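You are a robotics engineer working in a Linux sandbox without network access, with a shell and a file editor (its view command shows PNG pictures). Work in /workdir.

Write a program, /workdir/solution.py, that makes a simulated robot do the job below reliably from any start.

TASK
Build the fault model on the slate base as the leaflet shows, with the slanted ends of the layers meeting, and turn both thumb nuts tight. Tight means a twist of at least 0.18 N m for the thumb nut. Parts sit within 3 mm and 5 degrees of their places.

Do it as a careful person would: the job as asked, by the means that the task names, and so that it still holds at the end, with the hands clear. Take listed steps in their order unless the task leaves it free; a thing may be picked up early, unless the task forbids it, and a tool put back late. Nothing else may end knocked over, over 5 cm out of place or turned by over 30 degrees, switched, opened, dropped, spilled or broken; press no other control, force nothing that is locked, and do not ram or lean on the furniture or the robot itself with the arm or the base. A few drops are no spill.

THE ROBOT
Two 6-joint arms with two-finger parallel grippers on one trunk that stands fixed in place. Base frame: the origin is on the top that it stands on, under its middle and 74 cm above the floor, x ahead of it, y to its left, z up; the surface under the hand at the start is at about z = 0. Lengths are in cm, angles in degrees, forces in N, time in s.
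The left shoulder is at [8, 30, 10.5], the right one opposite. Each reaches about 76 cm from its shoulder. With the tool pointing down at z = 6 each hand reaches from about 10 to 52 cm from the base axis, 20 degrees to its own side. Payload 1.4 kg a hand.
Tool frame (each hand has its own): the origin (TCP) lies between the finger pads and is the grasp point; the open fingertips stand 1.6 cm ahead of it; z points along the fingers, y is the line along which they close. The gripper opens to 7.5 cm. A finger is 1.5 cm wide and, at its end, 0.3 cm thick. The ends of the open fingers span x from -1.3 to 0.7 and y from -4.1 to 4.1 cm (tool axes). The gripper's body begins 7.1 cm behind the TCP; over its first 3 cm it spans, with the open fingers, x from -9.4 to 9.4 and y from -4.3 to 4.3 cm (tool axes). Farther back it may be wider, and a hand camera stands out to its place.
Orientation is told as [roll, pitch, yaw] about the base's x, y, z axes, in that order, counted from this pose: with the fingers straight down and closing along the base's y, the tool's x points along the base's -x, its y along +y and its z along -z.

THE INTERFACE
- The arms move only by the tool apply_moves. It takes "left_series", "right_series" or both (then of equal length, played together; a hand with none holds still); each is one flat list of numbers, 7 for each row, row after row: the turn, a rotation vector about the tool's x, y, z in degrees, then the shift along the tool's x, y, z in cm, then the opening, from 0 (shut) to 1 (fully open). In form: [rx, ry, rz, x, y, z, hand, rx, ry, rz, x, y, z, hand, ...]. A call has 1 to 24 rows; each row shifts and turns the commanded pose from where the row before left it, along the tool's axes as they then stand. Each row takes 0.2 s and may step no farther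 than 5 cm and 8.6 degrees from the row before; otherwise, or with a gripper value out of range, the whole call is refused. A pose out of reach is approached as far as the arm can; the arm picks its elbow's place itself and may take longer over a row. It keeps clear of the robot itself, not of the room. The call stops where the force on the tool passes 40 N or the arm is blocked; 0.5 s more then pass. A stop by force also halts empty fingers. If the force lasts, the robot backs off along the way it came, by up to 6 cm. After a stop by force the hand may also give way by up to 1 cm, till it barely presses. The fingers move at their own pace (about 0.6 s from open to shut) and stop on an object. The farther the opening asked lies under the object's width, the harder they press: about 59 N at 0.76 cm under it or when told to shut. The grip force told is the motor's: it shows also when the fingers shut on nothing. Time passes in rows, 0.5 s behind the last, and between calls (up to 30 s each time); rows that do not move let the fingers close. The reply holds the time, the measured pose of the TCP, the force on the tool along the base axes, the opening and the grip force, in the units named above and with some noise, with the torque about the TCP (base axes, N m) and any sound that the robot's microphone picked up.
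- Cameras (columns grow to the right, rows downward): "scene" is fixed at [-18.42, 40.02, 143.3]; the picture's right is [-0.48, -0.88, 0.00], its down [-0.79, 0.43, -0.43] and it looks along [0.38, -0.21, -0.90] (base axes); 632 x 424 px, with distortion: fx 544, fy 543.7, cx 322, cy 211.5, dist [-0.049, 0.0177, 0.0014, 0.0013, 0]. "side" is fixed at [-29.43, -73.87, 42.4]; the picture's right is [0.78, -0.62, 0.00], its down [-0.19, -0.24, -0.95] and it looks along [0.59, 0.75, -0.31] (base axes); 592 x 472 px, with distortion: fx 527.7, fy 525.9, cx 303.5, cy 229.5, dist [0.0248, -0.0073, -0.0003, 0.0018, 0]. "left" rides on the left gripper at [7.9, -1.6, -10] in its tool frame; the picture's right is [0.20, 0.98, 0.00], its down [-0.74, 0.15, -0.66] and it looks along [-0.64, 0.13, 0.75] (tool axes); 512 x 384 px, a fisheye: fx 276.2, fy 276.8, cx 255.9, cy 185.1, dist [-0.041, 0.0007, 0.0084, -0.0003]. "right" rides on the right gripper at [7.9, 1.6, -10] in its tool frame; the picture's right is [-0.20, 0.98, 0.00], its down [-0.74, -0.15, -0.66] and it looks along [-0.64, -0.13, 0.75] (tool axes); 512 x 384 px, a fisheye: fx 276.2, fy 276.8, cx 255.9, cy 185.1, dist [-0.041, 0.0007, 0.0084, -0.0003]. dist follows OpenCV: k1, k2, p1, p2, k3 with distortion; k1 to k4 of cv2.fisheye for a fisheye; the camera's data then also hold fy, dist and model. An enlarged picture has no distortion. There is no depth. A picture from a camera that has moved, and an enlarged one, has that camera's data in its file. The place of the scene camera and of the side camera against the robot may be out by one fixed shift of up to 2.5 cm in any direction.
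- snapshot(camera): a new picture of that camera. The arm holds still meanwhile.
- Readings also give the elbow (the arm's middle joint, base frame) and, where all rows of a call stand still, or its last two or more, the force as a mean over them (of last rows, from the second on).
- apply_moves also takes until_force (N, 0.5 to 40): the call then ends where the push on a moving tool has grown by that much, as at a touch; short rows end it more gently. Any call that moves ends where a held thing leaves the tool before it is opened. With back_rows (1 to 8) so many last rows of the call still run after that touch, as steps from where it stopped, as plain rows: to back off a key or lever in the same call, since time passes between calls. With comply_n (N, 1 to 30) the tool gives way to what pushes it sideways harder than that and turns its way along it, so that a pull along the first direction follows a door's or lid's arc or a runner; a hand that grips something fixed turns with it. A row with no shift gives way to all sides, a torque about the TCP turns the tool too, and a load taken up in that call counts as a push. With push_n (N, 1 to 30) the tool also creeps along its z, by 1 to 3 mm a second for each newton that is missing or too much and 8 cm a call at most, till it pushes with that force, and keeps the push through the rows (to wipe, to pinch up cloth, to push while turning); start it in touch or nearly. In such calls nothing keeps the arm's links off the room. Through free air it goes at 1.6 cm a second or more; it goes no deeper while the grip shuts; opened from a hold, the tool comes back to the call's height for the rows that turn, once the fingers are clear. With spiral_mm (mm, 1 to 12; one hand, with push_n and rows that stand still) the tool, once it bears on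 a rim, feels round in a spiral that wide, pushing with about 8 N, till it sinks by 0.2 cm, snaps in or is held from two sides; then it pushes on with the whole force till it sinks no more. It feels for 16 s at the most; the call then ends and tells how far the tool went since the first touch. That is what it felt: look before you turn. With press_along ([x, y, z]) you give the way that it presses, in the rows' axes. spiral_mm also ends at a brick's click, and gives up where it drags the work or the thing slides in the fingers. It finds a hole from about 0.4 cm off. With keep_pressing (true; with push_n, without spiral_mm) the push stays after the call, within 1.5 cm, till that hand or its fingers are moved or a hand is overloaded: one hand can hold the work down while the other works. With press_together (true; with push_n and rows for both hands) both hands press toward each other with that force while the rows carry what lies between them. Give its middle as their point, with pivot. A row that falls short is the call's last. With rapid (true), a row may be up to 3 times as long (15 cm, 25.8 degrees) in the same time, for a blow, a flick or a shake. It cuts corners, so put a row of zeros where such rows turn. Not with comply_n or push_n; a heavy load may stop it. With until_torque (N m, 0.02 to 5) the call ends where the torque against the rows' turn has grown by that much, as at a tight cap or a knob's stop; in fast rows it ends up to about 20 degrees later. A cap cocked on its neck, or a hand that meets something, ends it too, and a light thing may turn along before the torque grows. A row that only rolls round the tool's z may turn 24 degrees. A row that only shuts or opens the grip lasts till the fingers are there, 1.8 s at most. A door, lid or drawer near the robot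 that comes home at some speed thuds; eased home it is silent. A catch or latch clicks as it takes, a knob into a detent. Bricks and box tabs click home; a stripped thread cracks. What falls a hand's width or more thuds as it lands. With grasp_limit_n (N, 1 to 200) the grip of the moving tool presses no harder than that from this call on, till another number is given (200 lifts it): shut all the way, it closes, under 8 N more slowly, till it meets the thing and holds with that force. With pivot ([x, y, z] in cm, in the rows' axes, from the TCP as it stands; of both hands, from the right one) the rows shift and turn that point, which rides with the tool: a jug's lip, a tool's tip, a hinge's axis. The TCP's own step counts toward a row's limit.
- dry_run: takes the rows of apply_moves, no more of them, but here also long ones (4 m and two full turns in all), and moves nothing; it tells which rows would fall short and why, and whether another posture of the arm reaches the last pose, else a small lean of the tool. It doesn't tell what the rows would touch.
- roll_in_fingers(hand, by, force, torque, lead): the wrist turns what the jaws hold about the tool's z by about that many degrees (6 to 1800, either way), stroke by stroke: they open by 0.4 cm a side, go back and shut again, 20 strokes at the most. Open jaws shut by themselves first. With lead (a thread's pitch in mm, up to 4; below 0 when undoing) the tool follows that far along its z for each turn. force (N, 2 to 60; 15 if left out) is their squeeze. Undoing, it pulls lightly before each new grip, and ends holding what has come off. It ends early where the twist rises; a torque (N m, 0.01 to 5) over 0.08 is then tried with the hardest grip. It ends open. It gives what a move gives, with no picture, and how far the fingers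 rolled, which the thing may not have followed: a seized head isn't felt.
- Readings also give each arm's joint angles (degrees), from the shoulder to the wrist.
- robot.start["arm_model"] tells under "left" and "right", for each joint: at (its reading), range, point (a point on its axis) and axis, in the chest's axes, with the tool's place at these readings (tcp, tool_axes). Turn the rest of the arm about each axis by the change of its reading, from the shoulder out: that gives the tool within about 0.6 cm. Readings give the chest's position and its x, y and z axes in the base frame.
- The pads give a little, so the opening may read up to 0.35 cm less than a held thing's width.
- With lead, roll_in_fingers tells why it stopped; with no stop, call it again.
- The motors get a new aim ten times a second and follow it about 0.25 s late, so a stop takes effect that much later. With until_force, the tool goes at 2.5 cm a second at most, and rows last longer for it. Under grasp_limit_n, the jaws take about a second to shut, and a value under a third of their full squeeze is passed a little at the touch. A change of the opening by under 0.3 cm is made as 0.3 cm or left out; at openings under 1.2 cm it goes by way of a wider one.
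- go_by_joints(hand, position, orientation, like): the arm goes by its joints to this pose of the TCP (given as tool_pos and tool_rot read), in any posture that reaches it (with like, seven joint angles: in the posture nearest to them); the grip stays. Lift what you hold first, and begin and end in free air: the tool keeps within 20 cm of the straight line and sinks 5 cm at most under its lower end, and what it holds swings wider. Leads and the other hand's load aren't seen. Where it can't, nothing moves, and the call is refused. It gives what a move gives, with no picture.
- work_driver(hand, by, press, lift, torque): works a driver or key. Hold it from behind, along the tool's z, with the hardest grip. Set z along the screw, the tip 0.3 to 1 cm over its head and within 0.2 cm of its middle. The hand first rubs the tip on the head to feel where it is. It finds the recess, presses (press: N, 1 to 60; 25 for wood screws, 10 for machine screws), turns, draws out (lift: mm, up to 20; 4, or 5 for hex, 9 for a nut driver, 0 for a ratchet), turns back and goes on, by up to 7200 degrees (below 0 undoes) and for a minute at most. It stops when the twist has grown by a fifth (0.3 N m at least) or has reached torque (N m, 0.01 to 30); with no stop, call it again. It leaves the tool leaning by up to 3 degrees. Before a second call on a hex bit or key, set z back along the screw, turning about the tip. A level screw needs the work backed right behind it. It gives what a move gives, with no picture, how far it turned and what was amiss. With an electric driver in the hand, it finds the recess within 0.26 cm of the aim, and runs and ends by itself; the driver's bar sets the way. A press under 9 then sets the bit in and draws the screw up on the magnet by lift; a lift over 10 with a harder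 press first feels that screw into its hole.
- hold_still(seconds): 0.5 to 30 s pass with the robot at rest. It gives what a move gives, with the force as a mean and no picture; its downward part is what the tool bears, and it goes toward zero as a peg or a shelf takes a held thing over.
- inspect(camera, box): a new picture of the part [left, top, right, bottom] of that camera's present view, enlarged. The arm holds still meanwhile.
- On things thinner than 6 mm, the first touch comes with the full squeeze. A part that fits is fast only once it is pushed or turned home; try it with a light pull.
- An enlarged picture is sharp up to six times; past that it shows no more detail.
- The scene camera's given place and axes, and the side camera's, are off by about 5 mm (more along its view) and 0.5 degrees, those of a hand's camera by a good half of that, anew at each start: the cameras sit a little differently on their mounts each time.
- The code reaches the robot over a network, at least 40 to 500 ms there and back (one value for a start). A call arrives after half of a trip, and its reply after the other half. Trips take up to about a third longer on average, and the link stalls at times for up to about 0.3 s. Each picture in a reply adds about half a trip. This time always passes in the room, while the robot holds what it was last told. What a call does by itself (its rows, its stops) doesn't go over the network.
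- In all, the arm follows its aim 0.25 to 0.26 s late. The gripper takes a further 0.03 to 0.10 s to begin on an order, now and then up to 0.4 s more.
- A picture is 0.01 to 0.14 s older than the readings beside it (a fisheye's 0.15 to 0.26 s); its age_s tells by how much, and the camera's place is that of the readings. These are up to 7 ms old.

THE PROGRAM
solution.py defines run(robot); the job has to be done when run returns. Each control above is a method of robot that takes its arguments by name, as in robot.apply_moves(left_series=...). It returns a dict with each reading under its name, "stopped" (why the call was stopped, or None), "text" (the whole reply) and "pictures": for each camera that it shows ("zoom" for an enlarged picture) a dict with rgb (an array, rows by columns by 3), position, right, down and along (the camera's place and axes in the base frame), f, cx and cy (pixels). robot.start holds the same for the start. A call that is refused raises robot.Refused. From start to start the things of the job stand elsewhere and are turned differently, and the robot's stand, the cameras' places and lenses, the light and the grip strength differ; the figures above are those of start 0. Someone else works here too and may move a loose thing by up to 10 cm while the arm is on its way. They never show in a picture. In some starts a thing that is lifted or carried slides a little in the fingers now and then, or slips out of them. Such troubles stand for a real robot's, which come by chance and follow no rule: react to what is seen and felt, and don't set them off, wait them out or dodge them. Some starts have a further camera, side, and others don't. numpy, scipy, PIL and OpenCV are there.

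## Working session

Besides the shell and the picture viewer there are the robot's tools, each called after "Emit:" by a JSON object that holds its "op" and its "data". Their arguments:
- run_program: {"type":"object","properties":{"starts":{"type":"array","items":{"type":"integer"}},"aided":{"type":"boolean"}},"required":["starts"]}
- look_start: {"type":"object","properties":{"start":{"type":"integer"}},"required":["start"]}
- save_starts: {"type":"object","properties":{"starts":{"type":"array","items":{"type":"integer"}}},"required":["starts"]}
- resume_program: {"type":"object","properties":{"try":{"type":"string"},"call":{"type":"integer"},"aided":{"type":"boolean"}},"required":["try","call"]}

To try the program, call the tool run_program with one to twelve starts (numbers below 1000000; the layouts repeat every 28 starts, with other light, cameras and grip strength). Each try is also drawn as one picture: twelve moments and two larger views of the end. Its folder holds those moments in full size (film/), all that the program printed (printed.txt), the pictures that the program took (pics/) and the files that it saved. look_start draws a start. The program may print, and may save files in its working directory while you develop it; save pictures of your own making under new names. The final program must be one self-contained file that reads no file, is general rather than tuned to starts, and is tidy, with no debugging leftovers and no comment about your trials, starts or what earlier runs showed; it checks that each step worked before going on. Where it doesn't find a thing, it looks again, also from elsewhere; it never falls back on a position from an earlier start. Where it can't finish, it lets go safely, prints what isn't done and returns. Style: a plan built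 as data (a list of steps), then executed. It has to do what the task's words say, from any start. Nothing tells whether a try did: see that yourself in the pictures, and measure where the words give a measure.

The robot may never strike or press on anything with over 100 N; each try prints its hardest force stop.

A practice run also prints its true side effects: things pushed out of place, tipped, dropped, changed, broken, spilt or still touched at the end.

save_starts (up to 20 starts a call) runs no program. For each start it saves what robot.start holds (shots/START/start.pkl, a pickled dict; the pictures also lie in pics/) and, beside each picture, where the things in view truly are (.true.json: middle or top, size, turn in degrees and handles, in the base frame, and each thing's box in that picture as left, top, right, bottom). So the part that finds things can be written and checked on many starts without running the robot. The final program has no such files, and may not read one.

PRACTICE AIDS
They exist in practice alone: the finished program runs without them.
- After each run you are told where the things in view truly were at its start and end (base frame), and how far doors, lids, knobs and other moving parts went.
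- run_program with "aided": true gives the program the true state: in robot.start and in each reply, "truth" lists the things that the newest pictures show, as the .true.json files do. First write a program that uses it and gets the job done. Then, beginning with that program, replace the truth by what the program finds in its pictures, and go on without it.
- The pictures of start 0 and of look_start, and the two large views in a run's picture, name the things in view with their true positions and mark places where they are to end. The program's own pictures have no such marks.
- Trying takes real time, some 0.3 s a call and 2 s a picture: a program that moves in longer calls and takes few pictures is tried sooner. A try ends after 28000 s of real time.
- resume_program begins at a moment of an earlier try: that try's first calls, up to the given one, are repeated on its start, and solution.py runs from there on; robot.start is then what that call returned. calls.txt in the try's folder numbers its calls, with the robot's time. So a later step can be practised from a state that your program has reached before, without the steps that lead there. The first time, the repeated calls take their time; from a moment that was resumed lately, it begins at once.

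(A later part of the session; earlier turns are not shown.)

```bash
cd /workdir && cat src/k_layers.py src/l_nuts.py src/m_plan.py src/x_dev.py src/x_drop.py src/x_res.py
```

```text
# ---------------------------------------------------------------- putting a layer on its rods

LET_GO = WIDTH + 1.6


def release_height(room, arm, layer, grasp):
    """How low a layer can be brought before the hand would touch a rod or the other block."""
    below = [thing for thing in room.layers if thing.base and thing.shape.side == layer.shape.side]
    obstacles = [entry for entry in room.bodies([layer] + below) if entry[0] is not room.base.shape.solid]
    for height in np.arange(layer.shape.floor + 0.1, INNER_TOP - 2, 0.4):
        T = on_rods(arm, room.base.T @ layer.shape.seat, grasp, height, 4)
        if T is not None and arm.leeway([T], hand_balls(LET_GO), obstacles) > 0.25:
            return height
    return None


def builder(room, layer):
    """The arm on the side of a layer's square end, with the grasps that let it go on the rods, best first."""
    shape, seat, found = layer.shape, room.base.T @ layer.shape.seat, []
    arm = room.arms[int(seat[1, 0] < 0)]
    for lean, along in itertools.product((30, 25, 35, 20, 40), (0.0, 1.0, 2.0, 3.0)):
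        grasp = grasp_pose(along, shape.top / 5, lean)
        hover, entry = on_rods(arm, seat, grasp, HOVER), on_rods(arm, seat, grasp, INNER_TOP)
        low = None if hover is None or entry is None else release_height(room, arm, layer, grasp)
        if low is not None:
            tilt = tilt_of(entry @ inv(grasp))
            cost = (low - shape.floor) + 0.6 * tilt + abs(lean - 30) / 10 + 0.2 * abs(along - shape.middle[0])
            found.append((cost, grasp))
    if not found:
        raise Trouble("no hand can bring the %s onto its rods" % layer.name)
    found.sort(key=lambda entry: entry[0])
    return arm, [grasp for cost, grasp in found if cost < found[0][0] + 1.2]


def aim_at_rods(room, arm):
    """Measure the load and the base in one picture; gives the base's pose as this arm now has it."""
    view = room.snapshot(arm)
    base = see_base(room, view)
    check_load(room, view)
    return base


def come_over(arm, at):
    """Bring the load close over a rod's tip; at gives the tool's pose for a depth below the tip."""
    for height, across in ((0.8, 0.12), (0.35, 0.06)):
        arm.line(at(-height))
        arm.settle(at(-height), across, 0.18)


def feel_in(arm, at, depth, needed):
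    """Lower the load onto a rod, in widening circles under a light push if it bears on the tip; whether it went on."""
    def sunk():
        log("   feel", depth, arm.tool[:3, 3] - at(depth)[:3, 3], arm.room.reading[arm.side + "_force"])  # dev
        return depth - (arm.tool[2, 3] - at(depth)[2, 3]) > needed

    arm.line(at(depth), 0.3)
    if sunk():
        return True
    for radius in (0.2, 0.35, 0.5, 0.65):
        arm.follow([turn(z=360 * t) @ shift(radius + 0.15 * t) @ turn(z=-360 * t) @ at(depth) for t in np.linspace(0, 1, 10)])
        if sunk():
            break
    arm.follow([at(depth)] * 2)
    return sunk()


def thread_on(room, arm):
    layer = arm.load
    arm.travel(on_rods(arm, room.base.T @ layer.shape.seat, arm.grasp, HOVER), 1.5)
    for _ in range(3):
        seat = aim_at_rods(room, arm) @ layer.shape.seat
        note_truth(room, arm, "hover")  # dev

        def at(depth):
            return on_rods(arm, seat, arm.grasp, INNER_TOP - depth)

        come_over(arm, at)
        note_truth(room, arm, "entry")  # dev
        if feel_in(arm, at, 0.8, 0.35) and feel_in(arm, at, 1.8, 1.3):
            break
        arm.line(at(INNER_TOP - HOVER), 1.0)
    else:
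        room.base.spot = None
        raise Trouble("the %s doesn't go onto its rods" % layer.name)
    note_truth(room, arm, "in")  # dev
    deepest = INNER_TOP - release_height(room, arm, layer, arm.grasp)
    for stretch in np.array_split(np.linspace(1.8, deepest, 2 + int(deepest / 0.7))[1:], 1 + int(deepest / 3.5)):
        arm.follow([at(depth) for depth in stretch])
        miss = at(stretch[-1])[:3, 3] - arm.tool[:3, 3]
        log("   lag", miss, room.reading[arm.side + "_force"], "left", INNER_TOP - stretch[-1] - layer.shape.floor)  # dev
        if miss[2] < -1.0:
            arm.line(at(stretch[-1] + miss[2] + 0.3))
            break
    note_truth(room, arm, "low")  # dev
    arm.set_jaws(LET_GO)
    arm.load, layer.base, layer.seat = None, room.base, layer.shape.seat
    arm.line(arm.eased(shift(*seat[:3, 0] * 2.5 + 1.5 * UP) @ arm.tool @ shift(z=-2.5)))
    note_truth(room, arm, "released", layer)  # dev


def check_seat(room, arm, layer):
    """Make sure that a layer lies flat on the one below it."""
    shape = layer.shape
    if np.linalg.norm(arm.tool[:3, 3] - layer.centre) > 12:
        park(room.other(arm))
        arm.aperture = FULL_OPENING
        arm.travel(on_rods(arm, layer.T, grasp_pose(2.0, 0.0, 30), HOVER))
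    view = room.snapshot(arm)
    seat = see_base(room, view) @ shape.seat
    fit = locate(view, shape, inv(view.T) @ seat, leeway(2, 2, 2, 0.2, 0.2, 0.3), room.blockers(view, layer))
    note_fit(view, layer, fit)  # dev
    log("   seat", offset(seat, view.T @ fit.T), round(fit.score, 2), fit.count)  # dev
    if fit.count < 20 or fit.score < 0.5 or not shape.is_seated(inv(seat) @ view.T @ fit.T):
        layer.tumble(layer.centre)
        raise Trouble("the %s is not in its place" % layer.name)


def build_layer(room, layer):
    glance(room)
    find(room, room.base, layer)
    arm, grasps = builder(room, layer)
    if not layer.base:
        fetch(room, layer, arm, grasps)
        thread_on(room, arm)
    check_seat(room, arm, layer)
# ---------------------------------------------------------------- the thumb nuts

NUT_OPEN = 4.2
NUT_HOVER = 2.5
PITCH = 0.1
TWIST_AIM, TWIST_ENOUGH = 0.38, 0.27


class Swing:
    """How the nearer arm holds a nut on an inner rod, and how far it can turn it in one stroke."""

    def __init__(self, room, side):
        self.rod = apply(room.base.T, (side * INNER_ROD, 0, 0))
        self.arm = arm = min(room.arms, key=lambda arm: arm.polar(shift(*self.rod))[1])
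        self.bearing = arm.polar(shift(*self.rod))[0]
        obstacles = room.fixtures + room.bodies([room.base] + room.layers + room.nuts)

        def free(grasp, heading):
            poses = [self.at(height, heading) @ grasp for height in (MODEL_TOP, INNER_TOP)]
            return min(map(arm.margin, poses)) > SPARE + 1 and arm.leeway(poses, hand_balls(NUT_OPEN), obstacles) > 1.0

        ways = []
        for lean in (20, 30, 40):
            grasp = grasp_pose(-0.1, 0.3, lean)
            ends = [way * max([0, *itertools.takewhile(lambda angle: free(grasp, way * angle), range(0, 86, 5))])
                    for way in (1, -1)]
            ways.append((ends[0] - ends[1] - 2 * lean, ends, grasp))
        _, (self.first, self.last), self.grasp = max(ways, key=lambda way: way[0])
        if self.first - self.last < 30:
            raise Trouble("no hand can turn a nut on that rod")

    def at(self, height, heading):
        """The pose of a nut on the rod."""
        return flat(*self.rod[:2], self.bearing + 180 + heading, height)

    def arc(self, height, start, end, grasp, step=8.3):
        return [self.at(height, heading) @ grasp for heading in np.linspace(start, end, 1 + math.ceil(abs(end - start) / step))[1:]]


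def see_nut_in_hand(room, arm):
    view = room.close_up(room.snapshot(arm), (arm.tool @ inv(arm.grasp))[:3, 3] - 0.7 * UP, 3.8)
    check_load(room, view)
    arm.grasp = turn(z=-yaw_of(arm.grasp)) @ arm.grasp
    return view


def set_nut_on(room, side):
    swing = Swing(room, side)
    arm = swing.arm
    if not any(nut.spot for nut in room.nuts):
        find(room, next(nut for nut in room.nuts if not nut.base))
    nut = min((nut for nut in room.nuts if nut.spot), key=lambda nut: arm.polar(nut.T)[1])
    fetch(room, nut, arm, all_round(arm, nut, swing.grasp))
    arm.grasp = turn(z=-yaw_of(arm.grasp)) @ arm.grasp
    for heading in (0.7 * swing.first, 0.2 * swing.first, 0.5 * swing.first, 0.0):
        def at(depth):
            T = swing.at(INNER_TOP - depth, heading)
            return arm.eased(T @ arm.grasp, T[:3, 3])

        arm.travel(at(-NUT_HOVER), 1.0)
        aim_at_rods(room, arm)
        view, stud = see_nut_in_hand(room, arm), Stud(side)
        fit = room.fit(view, room.base, room.base.spot, leeway(0, 0, 0, 0.15, 0.15, 0), stud)
        if fit.count < 16 or fit.score < stud.clear:
            continue
        swing.rod = view.on_plane(view.pixels(apply(fit.T, stud.middle)), INNER_TOP)[0]
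        log("   rod", swing.rod, apply(fit.world, stud.middle), apply(room.base.T, stud.middle), "swing", swing.first, swing.last)  # dev
        come_over(arm, at)
        if feel_in(arm, at, 0.9, 0.22):
            see_nut_in_hand(room, arm)
            height = (arm.tool @ inv(arm.grasp))[2, 3]
            log("   nut at", height)  # dev
            if height < INNER_TOP - 0.2:
                break
        arm.line(at(-NUT_HOVER), 1.0)
    else:
        raise Trouble("the nut doesn't go onto its rod")
    arm.trim = np.zeros(3)
    arm.follow(swing.arc(NUT_STARTS - 0.4, heading, swing.last, arm.grasp))
    arm.set_jaws(NUT_OPEN)
    arm.load, nut.base, nut.seat = None, room.base, shift(side * INNER_ROD, 0, NUT_STARTS)


def look_at_nut(room, swing, nut):
    """Measure where a nut stands on its rod, and how high."""
    view = room.close_up(room.snapshot(swing.arm), nut.centre, 3.0)
    fit = room.fit(view, nut, Guess(swing.at(nut.seat[2, 3], 0)), leeway(0.3, 0.3, 1, 0.3, 0.3, 0.3))
    if fit.count < 30 or fit.score < nut.shape.clear:
        nut.tumble(nut.centre)
        raise Trouble("the nut is not on its rod")
    log("   nut seen", fit.world[:3, 3], "thought", swing.rod, nut.seat[2, 3])  # dev
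    swing.rod, nut.seat[2, 3] = fit.world[:3, 3], np.clip(fit.world[2, 3], MODEL_TOP, NUT_STARTS)


def stroke(room, swing, height):
    """Grip the nut and turn it once, in short steps when it gets hard; gives the heading reached and the twist."""
    arm = swing.arm

    def twist():
        return room.reading[arm.side + "_wrist_torque"][2]

    rows = arm.jaw_row(0.0) + arm.rows(swing.arc(height, swing.first, swing.last, swing.grasp))
    stopped = arm.send(rows, until_torque=0.2)
    heading, most = wrap(yaw_of(arm.tool @ inv(swing.grasp)) - swing.bearing - 180), twist()
    if abs(arm.opening - 2 * NUT_RADIUS) > 0.4:
        raise Trouble("the fingers are off the nut")
    while stopped and most < TWIST_AIM and heading > swing.last + 4:
        heading -= 8
        arm.follow([swing.at(height, heading) @ swing.grasp])
        most = max(most, twist())
        log("     step", heading, twist())  # dev
    log("   stroke", room.reading["time_s"], stopped, round(heading), round(height, 2), room.reading[arm.side + "_force"], room.reading[arm.side + "_wrist_torque"], arm.opening, room.reading[arm.side + "_gripper_force"])  # dev
    arm.set_jaws(NUT_OPEN)
    return heading, most


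def nut_on(room, side):
    return next((nut for nut in room.nuts if nut.base and nut.seat[0, 3] * side > 0), None)


def turn_tight(room, side):
    swing = Swing(room, side)
    arm, nut = swing.arm, nut_on(room, side)
    if gap(arm.tool, swing.at(nut.seat[2, 3], swing.last) @ swing.grasp)[0] > 1.5:
        park(room.other(arm))
        arm.aperture = NUT_OPEN
        arm.travel(arm.eased(swing.at(HOVER + 1, 0) @ swing.grasp), 1.5)
        look_at_nut(room, swing, nut)
        arm.line(swing.at(nut.seat[2, 3], 0) @ swing.grasp, 1.0)
    heading = wrap(yaw_of(arm.tool @ inv(swing.grasp)) - swing.bearing - 180)
    trim, twists = np.zeros(3), [0.0]
    while twists[-1] < TWIST_AIM and min(twists[-2:]) < TWIST_ENOUGH:
        if len(twists) > 50:
            raise Trouble("the nut doesn't get tight")
        arm.trim = trim
        arm.follow(swing.arc(nut.seat[2, 3], heading, swing.first, swing.grasp))
        if len(twists) % 5 == 1:
            look_at_nut(room, swing, nut)
        height = nut.seat[2, 3]
        arm.settle(swing.at(height, swing.first) @ swing.grasp, 0.15, 0.15, 3)
        trim, arm.trim = arm.trim, np.zeros(3)
        heading, twist = stroke(room, swing, height - 0.05)
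        nut.seat[2, 3] = max(MODEL_TOP, height - PITCH * (swing.first - heading) / 360)
        twists.append(twist)
    look_at_nut(room, swing, nut)
    arm.line(arm.eased(shift(z=2.5) @ arm.tool), 1.0)
    if nut.seat[2, 3] > MODEL_TOP + 0.25:
        raise Trouble("the nut binds before it is down")


def fasten(room, side):
    glance(room)
    find(room, room.base, *(nut for nut in room.nuts if nut.tumbled_at is not None))
    if not nut_on(room, side):
        set_nut_on(room, side)
    turn_tight(room, side)
# ---------------------------------------------------------------- the job

ATTEMPTS = 12


def draw_back(room, arm):
    """Open a hand that holds nothing, and lift it straight out of the work."""
    thing = arm.load
    if thing and abs(arm.opening - thing.shape.width) > 0.6:
        print("The %s has left the fingers." % thing.name)
        arm.load = None
        thing.tumble(arm.tool[:3, 3])
        if thing in room.layers and room.base.placed and not thing.shape.upside_down:
            miss = offset(room.base.T @ thing.shape.seat, arm.tool @ inv(arm.grasp))
            if np.hypot(*miss[3:5]) < 1.0 and abs(miss[2]) < 8 and miss[5] + thing.shape.floor < INNER_TOP:
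                thing.base, thing.seat = room.base, thing.shape.seat
    if not arm.load and arm.aperture == 0:
        arm.set_jaws(min(FULL_OPENING, arm.opening + 1.5))
    at_rods = not room.base.placed or np.hypot(*(arm.tool[:2, 3] - room.base.centre[:2])) < 17
    rise = (HOVER if at_rods else LIFT) + FINGER_REACH + 0.5 - arm.tool[2, 3]
    if rise > 0.5:
        arm.trim, start = np.zeros(3), arm.tool
        pivot = (start @ inv(arm.grasp) if arm.load else start)[:3, 3]
        path = [arm.eased(shift(z=z) @ start, pivot + z * UP) for z in np.linspace(0, rise, 2 + int(rise / 1.2))[1:]]
        arm.follow([T for T in path if T is not None])


def refind_load(room, arm):
    """Measure how a thing lies in the fingers, though it may have slid or turned in them."""
    view, grasp = room.snapshot(arm), arm.grasp
    for angle in (0, 15, -15, 30, -30, 45, -45, 0):
        arm.grasp = grasp @ about(FINGER_REACH * UP, (0, angle, 0, 0, 0, 0))
        if room.see_load(view, 9 * IN_FINGERS):
            return


def recover(room):
    """Get both hands empty and clear of the work, and see anew where things are."""
    room.rest(1.0)
    for arm in room.arms:
        draw_back(room, arm)
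    search(room, [room.base])
    for arm in room.arms:
        if arm.load:
            refind_load(room, arm)
            set_down(room, arm)
            park(arm)


def look_round(room):
    for arm in room.arms:
        draw_back(room, arm)
    find(room, room.base, room.leaflet)


def find_parts(room):
    if room.missing():
        search(room, room.missing())


def stand_clear(room):
    for arm in room.arms:
        park(arm)


def make_plan(room):
    """The steps in the leaflet's order, each as its words, what does it, and with what."""
    return ([("find the base and the leaflet", look_round, ())]
            + [("get to know the %s arm" % arm.side, calibrate, (arm,)) for arm in room.arms]
            + [("read the base's label", read_label, ()), ("find the parts", find_parts, ())]
            + [("put the %s on its rods" % layer.name, build_layer, (layer,)) for layer in room.layers]
            + [("screw the %s thumb nut tight" % name, fasten, (side,)) for name, side in (("left", -1), ("right", 1))]
            + [("take the hands clear", stand_clear, ())])


def perform(room, words, action, arguments):
    """Carry out a step, beginning anew with empty hands after any trouble; whether it worked."""
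    for attempt in range(ATTEMPTS):
        log("==", words, attempt, room.reading["time_s"], "real", round(time.time() - DEV["t0"]))  # dev
        try:
            if attempt:
                recover(room)
            action(room, *arguments)
            return True
        except Exception as trouble:
            print("Trouble with the step to %s: %s" % (words, trouble))
            log("TROUBLE", room.reading["time_s"], trouble if isinstance(trouble, Trouble) else traceback.format_exc())  # dev
            checkpoint(room)  # dev
    return False


def run(robot):
    room = Room(robot)
    plan = make_plan(room)
    for number, step in enumerate(plan):
        if not perform(room, *step):
            perform(room, "let go", recover, ())
            print("Not done: " + "; ".join(words for words, _, _ in plan[number:]) + ".")
            return
        checkpoint(room)  # dev
    print("The fault model is built and both thumb nuts are tight.")
import pickle, time, traceback
np.set_printoptions(precision=2,suppress=True,linewidth=190)
LOG=open('log.txt','w')
DEV={'n':0,'room':None}
def log(*a): print(*a,file=LOG,flush=True)
def note_move(arm,reply,stopped):
    heard=[l for l in reply['text'].split('\n') if l and ('reach' in l or not l.startswith(('left','right','time_s','chest','truth','stopped')))]
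    if stopped or heard: log('   !!',reply['time_s'],arm.side,stopped,heard)
def note_fit(view,thing,fit):
    if not hasattr(view,'fits'): view.fits=[]
    view.fits.append((thing.name,fit))
    if not hasattr(view,'no'):
        DEV['n']+=1; view.no=DEV['n']
    if not fit.count: return
    if not hasattr(view,'canvas'): view.canvas=cv2.resize(view.rgb,None,fx=2,fy=2,interpolation=cv2.INTER_CUBIC)
    px=view.pixels(apply(fit.T,fit.marks[:,:3]))
    for p,s in zip(px,fit.found):
        cv2.circle(view.canvas,tuple(int(round(v*16)) for v in ((p+0.5)*2-0.5)),16,(0,255,0) if s>0.4 else (255,0,0),-1,cv2.LINE_AA,4)
    cv2.putText(view.canvas,'%.2f'%fit.score,tuple(int(v) for v in px.mean(0)*2),0,0.6,(255,255,0),2)
    cv2.imwrite('fit_%03d.jpg'%view.no,view.canvas[...,::-1],[cv2.IMWRITE_JPEG_QUALITY,80])
    log('      fit',view.no,view.arm.side if view.arm else 'scene',thing.name,round(fit.score,2),fit.count)
def note_grasp(arm,grasp):
    log('   in hand',offset(inv(grasp),inv(arm.grasp)),'opening',arm.opening)
def note_truth(room,arm,tag,thing=None):
    if tag!="released": return
    if 'truth' not in room.robot.start: return
    thing=thing or arm.load
    r=room.robot.snapshot(camera=arm.side)
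    W=arm.tool@inv(arm.grasp) if arm.load else thing.T
    B=[t for t in r['truth'] if t['name']=='slate base']
    c=apply(W,thing.shape.middle)
    ts=[t for t in r['truth'] if t['name']==' '.join(thing.name.split()[-2:])]
    if ts and B:
        t=min(ts,key=lambda t:np.linalg.norm(t['centre']-c)); TB=flat(*B[0]['centre'][:2],yaw_of(room.base.T))
        log('   truth',tag,'est',apply(inv(room.base.T),c),round(tilt_of(W),1),'true',apply(inv(TB),t['centre']),t['tilt'],'base',B[0]['centre'],B[0]['yaw'],B[0]['tilt'],'t',room.reading['time_s'])
def from_truth(room,things):
    nuts=list(room.nuts)
    for t in things:
        T=flat(*t['centre'][:2],t['yaw'])
        if t['name']=='slate base': room.base.spot=Spot(room.estimate,T,0.3,1)
        elif t['name']=='leaflet': room.leaflet.spot=Spot(room.estimate,T,0.3,1)
        elif t['name']=='thumb nut' and nuts: nuts.pop(0).spot=Spot(room.estimate,T,0.3,1)
        elif t['name'].endswith(' layer'):
            l=min([l for l in room.layers if l.shape.colour==t['name'].split()[0]],key=lambda l:abs(SQUARE_END-min(l.shape.ends)-t['size'][0]))
            l.spot=Spot(room.estimate,T@turn(z=180 if l.shape.side<0 else 0)@shift(-l.shape.middle[0]),0.3,1)
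def note_base(room,T): log('   base local',offset(room.base.T,T))
def save_room(room,name):
    class P(pickle.Pickler):
        def persistent_id(s,o): return o.__name__ if isinstance(o,type) and globals().get(o.__name__) is o else ('ROBOT' if o is room.robot else None)
    room.reading={k:v for k,v in room.reading.items() if k!='pictures'}
    P(open(name,'wb')).dump(room); log('saved',name,'t',room.reading['time_s'])
def load_room(robot,name):
    class U(pickle.Unpickler):
        def persistent_load(s,k): return robot if k=='ROBOT' else globals()[k]
    room=U(open(name,'rb')).load()
    for t in room.things:
        t.__dict__={"tumbled_at":None,"misses":0,"looks":[],**t.__dict__}; fresh=Layer(t.shape.side,t.shape.level,t.shape.upside_down) if isinstance(t.shape,Layer) else Nut(t.shape.upside_down) if isinstance(t.shape,Nut) else type(t.shape)()
        t.shape.__dict__=fresh.__dict__
    room.guarded=[(b,np.eye(4)) for b in guarded_bodies([a.kin.foot for a in room.arms])]
    for a in room.arms:
        if not hasattr(a,'refused'): a.refused=np.zeros((0,6))
    return room
def truth_search(room):
    ts=[t for t in room.robot.snapshot(camera='scene')['truth'] if t['name']!='thumb nut' or (abs(t['centre'][1])<75 and 0<t['centre'][0]<70)]
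    nuts=[n for n in room.nuts if not n.base]
    for t in ts:
        T=flat(*t['centre'][:2],t['yaw'])
        if t['centre'][2]>2: continue
        if t['name']=='thumb nut' and nuts: nuts.pop(0).spot=Spot(room.estimate,T,0.3,1)
        elif t['name'].endswith(' layer'):
            l=min([l for l in room.layers if l.shape.colour==t['name'].split()[0]],key=lambda l:abs(SQUARE_END-min(l.shape.ends)-t['size'][0]))
            T=T@turn(z=180 if l.shape.side<0 else 0)@shift(-l.shape.middle[0])
            if not l.spot or gap(T,l.T)[0]>0.8: l.spot=Spot(room.estimate,T,0.3,1); log('  refound',l.name,t['centre'],t['tilt'])
DEV['t0']=time.time()
def checkpoint(room):
    room.rest(); DEV['cp']=DEV.get('cp',0)+1
    save_room(room,'room%02d.pkl'%DEV['cp'])
import builtins
def print(*a,**k):
    if 'file' in k: return builtins.print(*a,**k)
    s=' '.join(map(str,a))
    if s.startswith('The fault') or s.startswith('Not done'): builtins.print(s[:90])
    else: log('PRINT',s)
def true_of(room,thing):
    if 'truth' not in room.robot.start: return None
    ts=[t for t in room.robot.snapshot(camera='scene')['truth'] if t['name']==thing.kind]
    if thing in room.layers: ts=[t for t in ts if abs(max(t['size'])-(SQUARE_END-min(thing.shape.ends)))<0.12] or ts
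    return [(t['centre'],t['yaw'],t.get('tilt')) for t in ts]
def note_lie(room,thing):
    log('  lies',thing.name,thing.centre,round(yaw_of(thing.T)),round(tilt_of(thing.T)),'upside down'*thing.shape.upside_down,'true',true_of(room,thing))
DEV.update(rng=None,dropped=set(),hazard=1/55)
_send=Arm.send
def true_of(room,thing,near):
    ts=[t for t in room.robot.snapshot(camera='scene')['truth'] if t['name']==thing.kind]
    if thing in room.layers: ts=[t for t in ts if abs(max(t['size'])-(SQUARE_END-min(thing.shape.ends)))<0.12] or ts
    return [(t['centre'],t['yaw'],t.get('tilt')) for t in ts]
def send(self,rows,**options):
    if DEV['rng'] is None: DEV['rng']=np.random.default_rng(int(abs(sum(self.room.robot.start['left_tool_pos'])*1000)))
    thing=self.load
    if thing and self.aperture==0 and thing not in DEV['dropped'] and len(rows)>1:
        k=DEV['rng'].geometric(DEV['hazard']*(1 if len(rows)>3 else 0.3))
        if k<=len(rows):
            DEV['dropped'].add(thing)
            rows=rows[:k-1]+[(r[0][:6]+[(thing.shape.width+0.7)/7.5],*r[1:]) for r in rows[k-1:k+1]]
            _send(self,rows); self.room.rest(1.0); _send(self,self.jaw_row(0.0))
            log('DROP',thing.name,self.tool[:3,3],'rel',apply(inv(self.room.base.T),self.tool[:3,3])); DEV['last']=thing
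            return 'the held thing left the tool'
    return _send(self,rows,**options)
Arm.send=send
_recover=recover
def recover(room):
    try: _recover(room)
    finally:
        thing=DEV.pop('last',None)
        if thing and 'truth' in room.robot.start: log('LANDED',thing.name,true_of(room,thing,None),'found',thing.placed)
ATTEMPTS=3
def run(robot):
    room=Room(robot)
    for step in make_plan(room):
        if not perform(room,*step):
            log('SKIPPED',step[0]); perform(room,'let go',recover,())
            DEV['skips']=DEV.get('skips',0)+1
            if DEV['skips']>3: return
        checkpoint(room)
import glob,re
def run(robot):
    t=robot.start['time_s']; found=[]
    for f in glob.glob('/workdir/runs/%s_*/log.txt'%RUN):
        for m in re.finditer(r'saved (room\d+.pkl) t (\S+)',open(f).read()):
            if abs(float(m[2])-t)<0.3: found.append(f[:-7]+m[1])
    room=min((load_room(robot,f) for f in found),key=lambda r:sum(np.abs(np.array(r.reading[s+'_tool_pos'])-robot.start[s+'_tool_pos']).sum() for s in ('left','right')))
    thing=next((a.load for a in room.arms if a.load),None)
    if not thing:
        thing=next(t for t in room.layers+room.nuts if not t.base and not t.spot) if RUN=='030' else next(t for t in room.layers+room.nuts if not t.base)
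        if RUN=='030': thing.tumble(room.base.centre)
    log('CASE',found,thing.name,true_of(room,thing))
    def get(room):
        if not DEV.get('first'): DEV['first']=1; recover(room)
        find(room,room.base,thing)
        if thing.base: log('seated'); check_seat(room,builder(room,thing)[0],thing); return
        if thing in room.layers: arm,grasps=builder(room,thing)
        else: sw=Swing(room,1); arm,grasps=sw.arm,all_round(sw.arm,thing,sw.grasp)
        fetch(room,thing,arm,grasps); set_down(room,arm); park(arm); log('GOT',true_of(room,thing))
    builtins.print(perform(room,'get',get,()))
ATTEMPTS=3
RUN='030'
```

```bash
cd /workdir && cat src/g_arm.py; cat t_over.py; cat summ.sh lg.sh cp.py
```

```text
# ---------------------------------------------------------------- moving an arm

SPARE = 1.5
SHORT = "out of reach"


class Trouble(Exception):
    """Something did not go as planned."""


def resample(path, step, swivel):
    """Poses along a path, step cm or swivel degrees apart, and closer at its start, bends and end."""
    moves = np.array([offset(A, B) for A, B in zip(path, path[1:])]) / np.repeat((swivel, step), 3)
    ways = moves / (np.linalg.norm(moves, axis=1, keepdims=True) + 1e-6)
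    bends = np.r_[0, np.linalg.norm(np.diff(ways, axis=0), axis=1), 0]
    lengths = np.linalg.norm(moves.reshape(-1, 2, 3), axis=2).max(1) + 0.6 * (bends[1:] + bends[:-1])
    lengths = np.cumsum(np.r_[0, lengths + 1e-6])
    paces = np.ones(max(1, math.ceil(lengths[-1])))
    if len(paces) > 2:
        paces = np.r_[0.5, paces[1:], 0.5]
    places = np.interp(np.cumsum(paces) / paces.sum() * lengths[-1], lengths, np.arange(len(path)))
    return [blend(path[k], path[k + 1], t - k) for t in places for k in [min(int(t), len(path) - 2)]]


class Arm:
    """One arm. Its poses are true poses in the table's frame unless they are called commands."""

    def __init__(self, room, side):
        start = room.robot.start
        self.room, self.side = room, side
        self.kin = Kinematics(start["arm_model"][side], np.array(start["chest position"]))
        self.outward = 1.0 if side == "left" else -1.0
        self.command = tool_pose(start, side)
        self.q, self.play = self.kin.inverse(self.command), 0.0
        self.model = self.new_model()
        self.aperture = FULL_OPENING
        self.trim = np.zeros(3)
        self.load = self.grasp = None
        self.refused = np.zeros((0, 6))

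    def new_model(self):
        return ArmModel(self.room.estimate, self.kin, self.kin.inverse(tool_pose(self.room.robot.start, self.side)))

    @property
    def tool(self):
        return self.model.tool(self.q, self.play)

    @property
    def opening(self):
        return self.room.reading[self.side + "_opening"]

    def update(self, swings=()):
        """Take the new reading; the foot's play lies on the side that it last came from."""
        q = self.kin.inverse(tool_pose(self.room.reading, self.side))
        if q is None:
            q = self.kin.joints(self.room.reading[self.side + "_joint angles"])
        far = [swing for swing in (self.q[0], *swings) if abs(swing - q[0]) > 0.8]
        self.play = np.sign(q[0] - far[-1]) if far else np.clip(self.play + (q[0] - self.q[0]) / 0.13, -1, 1)
        self.q = q

    # What the arm can reach

    def joints(self, T):
        if T is None:
            return None
        q = self.kin.inverse(inv(self.model.stand()) @ T)
        return None if q is None else q - self.model.errors()[0]

    def margin(self, T):
        """Degrees to spare in the joints as they are read, and in the true elbow."""
        read = self.kin.margin(self.joints(T))
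        true = self.kin.inverse(T) if read > 0 else None
        return min(read, -1.0 if true is None else true[2] + 74)

    def eased(self, T, pivot=None, most=30.0, spare=SPARE):
        """T, leant outward about a pivot as little as the joints demand; None if that doesn't help."""
        if self.margin(T) >= spare:
            return T
        pivot = T[:3, 3] if pivot is None else pivot
        axis = np.cross(pivot - self.kin.foot, UP)

        def leant(angle):
            return about(pivot, np.r_[axis * angle / np.linalg.norm(axis), 0, 0, 0]) @ T

        low, high = 0.0, next((a for a in np.linspace(0, most, 5)[1:] if self.margin(leant(a)) >= spare), None)
        if high is None:
            return None
        while high - low > 0.1:
            half = (low + high) / 2
            low, high = (low, half) if self.margin(leant(half)) >= spare else (half, high)
        return leant(high)

    def balls(self):
        links = link_balls(self.kin, self.model.stand() @ self.kin.frames(self.q + self.model.errors()[0]))
        return np.vstack([links, moved(self.tool, hand_balls(self.opening))])

    def cargo(self):
        """Balls in the tool's frame for the hand and what it holds."""
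        if self.load is None:
            return hand_balls(self.aperture)
        return np.vstack([hand_balls(self.opening), moved(inv(self.grasp), self.load.shape.balls)])

    def room_at(self, postures, cargo, obstacles, table=True):
        """How far the arm and a cargo keep off everything, in each of some postures."""
        frames = self.model.stand() @ self.kin.frames(np.array(postures) + self.model.errors()[0])
        links, hand = link_balls(self.kin, frames), moved(frames[:, 5] @ self.kin.home, cargo)
        upper = links[:, None, 1:4] - (0, 0, 0, 0.7)
        own = np.linalg.norm(hand[:, :, None, :3] - upper[..., :3], axis=3) - hand[:, :, 3:] - upper[..., 3]
        balls = np.concatenate([links[:, 3:], hand], 1).reshape(-1, 4)
        least = np.minimum(clearance(balls, obstacles), balls[:, 2] - balls[:, 3] if table else 99)
        return np.minimum(least.reshape(len(frames), -1).min(1), own.min((1, 2)))

    def refuse(self, posture):
        self.refused = np.vstack([self.refused, posture])

    def guard_at(self, postures):
        """How far some postures keep off the robot's guarded space, and off those that are refused."""
        frames = self.kin.frames(np.array(postures))
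        hand = moved(frames[:, 5] @ self.kin.home, hand_balls(FULL_OPENING))
        balls = np.concatenate([link_balls(self.kin, frames)[:, 5:], hand], 1)
        outside = clearance(balls.reshape(-1, 4), self.room.guarded).reshape(len(frames), -1).min(1)
        return outside, self.span(np.array(postures)[:, None], self.refused).min(1, initial=99) - 3

    def leeway(self, poses, cargo, obstacles, table=True):
        return self.room_at([self.joints(T) for T in poses], cargo, obstacles, table).min()

    def allows(self, poses, ask=False):
        """Whether the robot, which keeps clear of itself, goes to some poses; it may be asked about doubtful ones."""
        outside, untried = self.guard_at([self.joints(T) for T in poses])
        if untried.min() < 0 or outside.min() < (-2.5 if ask else 2):
            return False
        for T in itertools.compress(poses, outside < 2):
            way = [self.command, *self.kin.forward(np.linspace(self.q, self.model.motor_joints(T), 12))]
            series = [float(value) for A, B in zip(way, way[1:]) for value in (*offset(A, B), 1)]
            if "no clear posture" in self.room.robot.dry_run(**{self.side + "_series": series})["text"]:
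                return False
        return True

    # Finding a way

    def polar(self, T):
        """Bearing, radius and height about the arm's foot."""
        x, y = T[:2, 3] - self.kin.foot[:2]
        return math.degrees(math.atan2(y, x)), math.hypot(x, y), T[2, 3]

    def at_polar(self, bearing, radius, height, heading=0.0, lean=0.0, sway=0.0):
        return (flat(*self.kin.foot[:2], bearing) @ flat(radius, 0, heading, height)
                @ turn(y=lean) @ turn(x=sway) @ pose(DOWN))

    def poses(self, postures):
        return self.model.stand() @ self.kin.forward(np.array(postures) + self.model.errors()[0])

    @staticmethod
    def span(a, b):
        """About how far the hand goes between two postures."""
        return np.linalg.norm((b - a) * (0.7, 0.6, 0.6, 0.4, 0.35, 0.22), axis=-1)

    def route(self, goal, margin, wary):
        """Postures on a free way to a pose, low if a thing is carried; near its ends it may be as tight as they are."""
        cargo, obstacles = self.cargo(), self.room.obstacles(self)
        ends = [self.joints(self.tool), self.joints(goal)]
        if self.kin.margin(ends[1]) < 0:
            raise Trouble("the %s arm can't reach a pose" % self.side)
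        ends = np.array([self.q if ends[0] is None else ends[0], ends[1]])

        def spaces(postures):
            outside, untried = self.guard_at(postures)
            return np.c_[self.room_at(postures, cargo, obstacles), outside - wary, untried]

        tight, height = spaces(ends) - 0.15, max(self.tool[2, 3], goal[2, 3], 8.0) + (0 if self.load else 15)
        for wide, slope, rise, effort in ((margin + 1, 0.3, 3, 100), (margin, 0.15, 5, 200), (margin, 0.1, 14, 400),
                                          (margin / 2, 0.05, 99, 1500)):
            def blocked(a, b):
                """None for a free move, else the postures up to where it is free."""
                postures = np.linspace(a, b, 2 + int(self.span(a, b) / 1.2))
                need = np.minimum((tight + slope * self.span(postures[:, None], ends)[..., None]).min(1), wide)
                clear = (spaces(postures) >= need).all(1) & (self.poses(postures)[:, 2, 3] < height + rise)
                return None if clear.all() else postures[:np.argmin(clear)]

            way = self.explore(ends, blocked, effort)
            if way:
                return self.shorten(way, blocked)
        raise Trouble("the %s arm has no free way" % self.side)

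    def posture_near(self, ends, rng):
        """A posture by chance near the straight way between two; often one with the hand only shifted."""
        q = ends[0] + rng.choice([0, 1, rng.uniform()]) * (ends[1] - ends[0])
        spread = rng.choice([8, 16, 30])
        near = self.joints(self.eased(shift(*rng.normal(0, spread / 3, 3)) @ self.poses(q))) if rng.uniform() < 0.6 else None
        if near is None:
            near = q + rng.normal(0, spread, 6) * (1, 1, 1, 1, 0.6, 1.3)
        low, high = self.kin.limits[:, 0] + 2 * SPARE, self.kin.limits[:, 1] - 2 * SPARE
        low[[2, 4]], high[4] = (-55, -50), 50
        return np.clip(near, low, high)

    def explore(self, ends, blocked, effort):
        """Grow a tree of free moves from either end till the two meet."""
        rng = np.random.default_rng(0)
        trees = [[[end]] for end in ends]

        def grow(tree, aim):
            way = tree[int(np.argmin(self.span(np.array([way[-1] for way in tree]), aim)))]
            part = blocked(way[-1], aim)
            if part is None or len(part) > 2:
                tree.append(way + [aim if part is None else part[-2]])
            return part is None

        if grow(trees[0], ends[1]):
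            return trees[0][-1]
        for k in range(effort):
            mine, other = trees[k % 2], trees[1 - k % 2]
            count = len(mine)
            grow(mine, self.posture_near(ends, rng))
            if len(mine) > count and grow(other, mine[-1][-1]):
                return trees[0][-1] + trees[1][-1][-2::-1]
        return None

    @staticmethod
    def shorten(way, blocked):
        """Cut corners again and again, and leave out those that aren't needed."""
        for share in (0.5, 0.25) * 4:
            cut = way[:1]
            for corner, after in zip(way[1:], way[2:]):
                pair = [corner + share * (end - corner) for end in (cut[-1], after)]
                if blocked(cut[-1], after) is not None:
                    cut += pair if blocked(*pair) is None else [corner]
            way = cut + way[-1:]
        return way

    # Moving

    def rows(self, poses):
        """Rows for apply_moves, each with the command and the foot's angle that it leads to."""
        out, last = [], self.command
        for T in poses:
            q = self.model.motor_joints(T)
            if q is None:
                raise Trouble("the %s arm is too short for a move" % self.side)
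            q = np.clip(q, self.kin.limits[:, 0] + 0.3, self.kin.limits[:, 1] - 0.3)
            first, aim = last, shift(*self.trim) @ self.kin.forward(q)
            distance, angle = gap(first, aim)
            n = max(1, math.ceil(max(distance / 4.9, angle / 8.5)))
            for k in range(1, n + 1):
                command = blend(first, aim, k / n)
                out.append(([*map(float, offset(last, command)), self.aperture / FULL_OPENING], command, q[0]))
                last = command
        return out

    def send(self, rows, **options):
        """Play rows; returns why they were stopped, or None."""
        for k in range(0, len(rows), 24):
            series, commands, swings = zip(*rows[k:k + 24])
            self.room.reading = reply = self.room.robot.apply_moves(**{self.side + "_series": sum(series, [])}, **options)
            stopped = reply["stopped"] or (SHORT if SHORT in reply["text"] else None)
            self.command = tool_pose(reply, self.side) if stopped else commands[-1]
            for arm in self.room.arms:
                arm.update(swings if arm is self and not stopped else ())
            note_move(self, reply, stopped)  # dev
            if "meet the robot" in reply["text"] or "leant on" in reply["text"]:
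                self.refuse(self.q)
            if "leant on" in reply["text"]:
                raise Trouble("the %s arm touched something" % self.side)
            if stopped:
                self.trim = np.zeros(3)
                return stopped
        return None

    def follow(self, poses, **options):
        stopped = self.send(self.rows(poses), **options)
        if stopped and (stopped != SHORT or gap(self.tool, poses[-1])[0] > 0.7):
            raise Trouble("the %s arm was stopped: %s" % (self.side, stopped))

    def travel(self, goal, margin=2.0):
        """Go to a pose by a free way; where the robot won't follow that, by one that keeps farther off it."""
        self.trim = np.zeros(3)
        for wary in (0.5, 2.5, 5.0):
            way = self.route(goal, margin, wary)
            postures = np.vstack([np.linspace(a, b, 2 + int(self.span(a, b) / 1.5)) for a, b in zip(way, way[1:])])
            path = resample(self.poses(postures), 3.2 if self.load else 4.2, 7.5)
            stopped = self.send(self.rows(path))
            if stopped != SHORT:
                break
        if stopped:
            raise Trouble("the %s arm was stopped: %s" % (self.side, stopped))

    def line(self, goal, step=2.0):
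        if goal is None:
            raise Trouble("the %s arm can't reach a pose" % self.side)
        start = self.tool
        n = math.ceil(max(gap(start, goal)[0] / 1.5, 1))
        self.follow(resample([blend(start, goal, k / n) for k in range(n + 1)], step, 3 * step))

    def settle(self, goal, across=0.06, upward=0.15, tries=5):
        """Trim the command till the tool has truly arrived, in spite of the joints' friction."""
        for _ in range(tries):
            miss = goal[:3, 3] - self.tool[:3, 3]
            if np.hypot(*miss[:2]) < across and abs(miss[2]) < upward:
                break
            if np.linalg.norm(miss) > 1.5:
                raise Trouble("the %s hand is held up" % self.side)
            self.trim = np.clip(self.trim + 0.8 * miss, -0.7, 0.7)
            self.follow([goal])

    def jaw_row(self, aperture):
        self.aperture = aperture
        return [([0.0] * 6 + [aperture / FULL_OPENING], self.command, self.q[0])]

    def set_jaws(self, aperture, **options):
        return self.send(self.jaw_row(aperture), **options)
"""Every thing of some layouts upside down, on the fake robot."""
__name__='x'; exec(open('/workdir/plan_test.py').read())
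def ex(room,thing): thing.tumbled_at=None
g['examine']=ex
for n in map(int,sys.argv[1:]):
    room=make(n); t0=time.time(); out=[]
    for arm in room.arms: draw_back(room,arm)
    for arm in room.arms: park(arm)
    for l in room.layers+room.nuts:
        if not l.spot: continue
        if l in room.nuts or room.layers.index(l) in (0,1,5,10):
            l.shape=l.shape.turned_over(); p=room.picks
            try:
                while l.shape.upside_down and room.picks<p+6: turn_over(room,l,room.arms[n%2])
                out.append(room.picks-p)
            except Exception as e: out.append(str(e)); log(traceback.format_exc())
        for a in room.arms: a.load=None; draw_back(room,a); park(a)
        if l in room.layers: l.spot=None; l.base,l.seat=room.base,l.shape.seat
    print(n,round(time.time()-t0),out,flush=True)
for d in runs/$1_*; do echo "$d $(grep '==' $d/log.txt | tail -1)"; grep -E "TROUBLE|Error" $d/log.txt | sed 's/; the commanded pose is now the measured one//; s/TROUBLE/  T/' | cut -c1-130 | head -${2:-9}; done
for r in "$@"; do echo "---- $r"; grep -v "      fit\|      twin\|^saved\|^PRINT\|in hand\|missing \[\]\|stops so far" runs/$r*/log.txt | cut -c1-170; done
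"""cp.py RUN N: the call number of checkpoint N."""
import sys,re
run,n=sys.argv[1],int(sys.argv[2])
t=[float(m[2]) for l in open('/workdir/runs/%s/log.txt'%run) for m in [re.match(r'saved room(\d+).pkl t (\S+)',l)] if m and int(m[1])==n][0]
print(run,n,[l.strip() for l in open('/workdir/runs/%s/calls.txt'%run) if abs(float(l.split()[1])-t)<0.45 and 'hold' in l])
```

```bash
cd /workdir && grep -h "identify thumb" runs/02[4-9]_*/log.txt runs/030_*/log.txt runs/040_*/log.txt | awk '{print $4}' | sort | tr '\n' ' '; echo; grep -n -B3 -A3 "identify thumb" runs/040_*/log.txt | head -40
```

```text
0.04/-0.405 0.07/-0.376 0.07/-0.383 0.08/-0.365 0.08/-0.370 0.08/-0.370 0.08/-0.371 0.08/-0.371 0.09/-0.361 0.09/-0.362 0.09/-0.364 0.10/-0.349 0.10/-0.354 0.11/-0.337 0.11/-0.338 0.11/-0.341 0.11/-0.343 0.11/-0.343 0.11/-0.344 0.12/-0.326 0.12/-0.326 0.12/-0.327 0.12/-0.328 0.12/-0.331 0.12/-0.332 0.12/-0.332 0.12/-0.333 0.12/-0.334 0.13/-0.316 0.13/-0.317 0.13/-0.317 0.13/-0.318 0.13/-0.319 0.13/-0.320 0.13/-0.322 0.13/-0.323 0.13/-0.323 0.13/-0.323 0.13/-0.324 0.13/-0.325 0.14/-0.305 0.14/-0.306 0.14/-0.306 0.14/-0.308 0.14/-0.308 0.14/-0.308 0.14/-0.309 0.14/-0.310 0.14/-0.311 0.14/-0.311 0.14/-0.312 0.14/-0.313 0.14/-0.314 0.14/-0.314 0.14/-0.314 0.14/-0.314 0.14/-0.315 0.15/-0.299 0.15/-0.299 0.15/-0.303 0.15/-0.303 0.16/-0.285 0.16/-0.288 0.16/-0.290 0.16/-0.293 0.17/-0.275 0.17/-0.277 0.17/-0.277 0.17/-0.278 0.17/-0.278 0.17/-0.280 0.17/-0.280 0.18/-0.266 0.18/-0.266 0.18/-0.267 0.18/-0.271 0.18/-0.271 0.18/-0.272 0.19/-0.256 0.19/-0.257 0.19/-0.259 0.19/-0.261 0.19/-0.262 0.19/-0.262 0.19/-0.263 0.19/-0.263 0.19/-0.264 0.20/-0.245 0.20/-0.245 0.20/-0.246 0.20/-0.246 0.20/-0.246 0.20/-0.247 0.20/-0.247 0.20/-0.248 0.20/-0.248 0.20/-0.248 0.20/-0.248 0.20/-0.250 0.20/-0.252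 0.20/-0.254 0.20/-0.254 0.20/-0.254 0.20/-0.255 0.21/-0.236 0.21/-0.236 0.21/-0.236 0.21/-0.238 0.21/-0.238 0.21/-0.239 0.21/-0.239 0.21/-0.240 0.21/-0.240 0.21/-0.241 0.21/-0.241 0.21/-0.242 0.21/-0.242 0.21/-0.242 0.21/-0.242 0.21/-0.244 0.21/-0.244 0.21/-0.244 0.21/-0.244 0.22/-0.226 0.22/-0.226 0.22/-0.227 0.22/-0.228 0.22/-0.228 0.22/-0.228 0.22/-0.229 0.22/-0.230 0.22/-0.230 0.22/-0.230 0.22/-0.232 0.22/-0.232 0.22/-0.232 0.22/-0.232 0.22/-0.232 0.22/-0.233 0.22/-0.234 0.22/-0.234 0.23/-0.216 0.23/-0.216 0.23/-0.217 0.23/-0.217 0.23/-0.217 0.23/-0.218 0.23/-0.218 0.23/-0.219 0.23/-0.219 0.23/-0.220 0.23/-0.221 0.23/-0.221 0.23/-0.222 0.23/-0.223 0.23/-0.223 0.23/-0.223 0.23/-0.224 0.23/-0.225 0.24/-0.206 0.24/-0.206 0.24/-0.207 0.24/-0.207 0.24/-0.207 0.24/-0.207 0.24/-0.208 0.24/-0.208 0.24/-0.208 0.24/-0.210 0.24/-0.210 0.24/-0.210 0.24/-0.211 0.24/-0.212 0.24/-0.212 0.24/-0.212 0.24/-0.212 0.24/-0.213 0.24/-0.213 0.25/-0.197 0.25/-0.199 0.25/-0.202 0.25/-0.203 0.26/-0.185 0.26/-0.187 0.26/-0.188 0.26/-0.191 0.26/-0.193 0.27/-0.178 0.27/-0.179 0.27/-0.179 0.27/-0.183 0.27/-0.183 0.27/-0.183 0.27/-0.183 0.27/-0.185 0.28/-0.168 0.28/-0.168 0.28/-0.173 0.28/-0.173 0.28/-0.173 0.28/-0.173 0.29/-0.157 0.29/-0.157 0.29/-0.158 0.29/-0.158 0.29/-0.159 0.29/-0.159 0.29/-0.161 0.29/-0.162 0.29/-0.164 0.29/-0.164 0.29/-0.164 0.29/-0.164 0.29/-0.165 0.30/-0.146 0.30/-0.147 0.30/-0.147 0.30/-0.147 0.30/-0.147 0.30/-0.150 0.30/-0.150 0.30/-0.150 0.30/-0.151 0.31/-0.135 0.31/-0.138 0.31/-0.139 0.31/-0.140 0.31/-0.141 0.31/-0.141 0.31/-0.142 0.31/-0.142 0.31/-0.143 0.31/-0.144 0.32/-0.125 0.32/-0.132 0.32/-0.133 0.32/-0.133 0.32/-0.133 0.32/-0.134 0.32/-0.134 0.33/-0.116 0.33/-0.116 0.33/-0.117 0.33/-0.117 0.33/-0.119 0.33/-0.119 0.33/-0.122 0.33/-0.123 0.33/-0.123 0.33/-0.123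 0.33/-0.123 0.33/-0.124 0.33/-0.125 0.34/-0.108 0.34/-0.110 0.34/-0.111 0.34/-0.112 0.34/-0.113 0.34/-0.113 0.34/-0.115 0.35/-0.097 0.35/-0.099 0.35/-0.100 0.35/-0.101 0.35/-0.101 0.35/-0.103 0.36/-0.085 0.36/-0.088 0.36/-0.088 0.36/-0.089 0.36/-0.089 0.36/-0.090 0.36/-0.090 0.36/-0.092 0.36/-0.093 0.36/-0.094 0.36/-0.095 0.37/-0.076 0.37/-0.077 0.37/-0.080 0.37/-0.083 0.37/-0.084 0.38/-0.067 0.38/-0.067 0.38/-0.071 0.38/-0.072 0.38/-0.073 0.39/-0.056 0.39/-0.056 0.39/-0.056 0.39/-0.059 0.39/-0.061 0.39/-0.062 0.40/-0.045 0.40/-0.046 0.40/-0.047 0.40/-0.047 0.40/-0.048 0.40/-0.049 0.40/-0.049 0.40/-0.050 0.40/-0.052 0.40/-0.052 0.40/-0.055 0.41/-0.036 0.41/-0.037 0.41/-0.038 0.41/-0.038 0.41/-0.039 0.41/-0.040 0.41/-0.041 0.41/-0.042 0.41/-0.043 0.41/-0.044 0.42/-0.025 0.42/-0.025 0.42/-0.026 0.42/-0.026 0.42/-0.028 0.42/-0.028 0.42/-0.030 0.42/-0.030 0.42/-0.034 0.42/-0.035 0.43/-0.016 0.43/-0.017 0.43/-0.019 0.43/-0.019 0.43/-0.020 0.43/-0.020 0.43/-0.021 0.43/-0.022 0.43/-0.023 0.43/-0.023 0.43/-0.024 0.43/-0.024 0.44/-0.005 0.44/-0.006 0.44/-0.006 0.44/-0.006 0.44/-0.006 0.44/-0.006 0.44/-0.007 0.44/-0.007 0.44/-0.007 0.44/-0.009 0.44/-0.012 0.45/-0.001 0.45/-0.002 0.45/-0.003 0.45/-0.004 0.45/-0.005 0.45/0.001 0.46/0.005 0.46/0.006 0.46/0.008 0.46/0.008 0.46/0.009 0.46/0.012 0.46/0.014 0.47/0.016 0.47/0.016 0.47/0.017 0.47/0.018 0.47/0.021 0.47/0.022 0.47/0.023 0.47/0.024 0.47/0.025 0.48/0.027 0.48/0.028 0.48/0.029 0.48/0.033 0.49/0.039 0.49/0.039 0.49/0.039 0.49/0.040 0.49/0.042 0.49/0.043 0.49/0.043 0.50/0.045 0.50/0.045 0.50/0.048 0.50/0.049 0.50/0.052 0.50/0.052 0.50/0.052 0.50/0.054 0.51/0.055 0.51/0.059 0.51/0.060 0.51/0.062 0.51/0.064 0.51/0.065 0.51/0.065 0.51/0.065 0.52/0.065 0.52/0.067 0.52/0.069 0.52/0.070 0.52/0.071 0.52/0.072 0.52/0.074 0.54/0.088 0.54/0.092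 0.55/0.100 0.56/0.108 0.56/0.113 0.57/0.124 0.59/0.136 0.59/0.137 0.60/0.150 0.60/0.153 0.60/0.153 0.62/0.166 0.62/0.167 0.63/0.180 0.63/0.183 0.63/0.184 0.65/0.200 0.65/0.205 0.68/0.233 0.70/0.254 0.71/0.262 0.71/0.262 0.71/0.262 0.71/0.264 0.72/0.266 0.72/0.268 0.72/0.268 0.72/0.269 0.72/0.272 0.78/0.327 0.78/0.328 0.78/0.329 0.78/0.330 0.78/0.330 0.81/0.364 0.83/0.382 0.84/0.390 0.84/0.392 0.85/0.403 0.85/0.404 0.86/0.408 0.86/0.411 0.87/0.415 0.87/0.421 0.87/0.423 0.88/0.433 0.89/0.442 0.91/0.458 0.91/0.464 0.92/0.471 0.92/0.472 0.93/0.476 0.93/0.477 0.93/0.478 0.93/0.479 0.93/0.479 0.93/0.479 0.93/0.481 0.93/0.482 0.93/0.483 0.93/0.483 0.93/0.483 0.93/0.485 0.94/0.485 0.94/0.486 0.94/0.487 0.94/0.487 0.94/0.489 0.94/0.491 0.94/0.491 0.94/0.491 0.94/0.491 0.94/0.492 0.94/0.492 0.94/0.492 0.94/0.492 0.94/0.492 0.94/0.492 0.94/0.492 0.94/0.492 0.94/0.492 0.94/0.492 0.94/0.492 0.94/0.493 0.94/0.493 0.94/0.493 0.94/0.493 0.94/0.493 0.94/0.493 0.94/0.493 0.94/0.494 0.94/0.494 0.94/0.494 0.94/0.494 0.94/0.495 0.94/0.495 0.94/0.495 0.95/0.495 0.95/0.496 0.95/0.496 0.95/0.496 0.95/0.497 0.95/0.497 0.95/0.497 0.95/0.497 0.95/0.497 0.95/0.497 0.95/0.498 0.95/0.498 0.95/0.498 0.95/0.498 0.95/0.499 0.95/0.499 0.95/0.500 0.95/0.500 0.95/0.501 0.95/0.501 0.95/0.501 0.95/0.502 0.95/0.502 0.95/0.503 0.95/0.503 0.95/0.504 0.95/0.504 0.95/0.504 0.96/0.505 0.96/0.506 0.96/0.507 0.96/0.507 0.96/0.510 0.96/0.511 0.96/0.512 0.96/0.512 0.96/0.512 0.97/0.515 0.97/0.516 0.97/0.517 0.97/0.518 0.97/0.519 0.97/0.521 0.98/0.526 
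60-    gone thumb nut 0.05798404
61-    candidate thumb nut 0.61 [ 37.  -35.5] 0
62-      fit 18 left thumb nut 0.63 24
63:    identify thumb nut 0.63/0.180 0.63/0.180
64-GOT [([21.3, 9.0, 0.8], -86.0, 0)]
```

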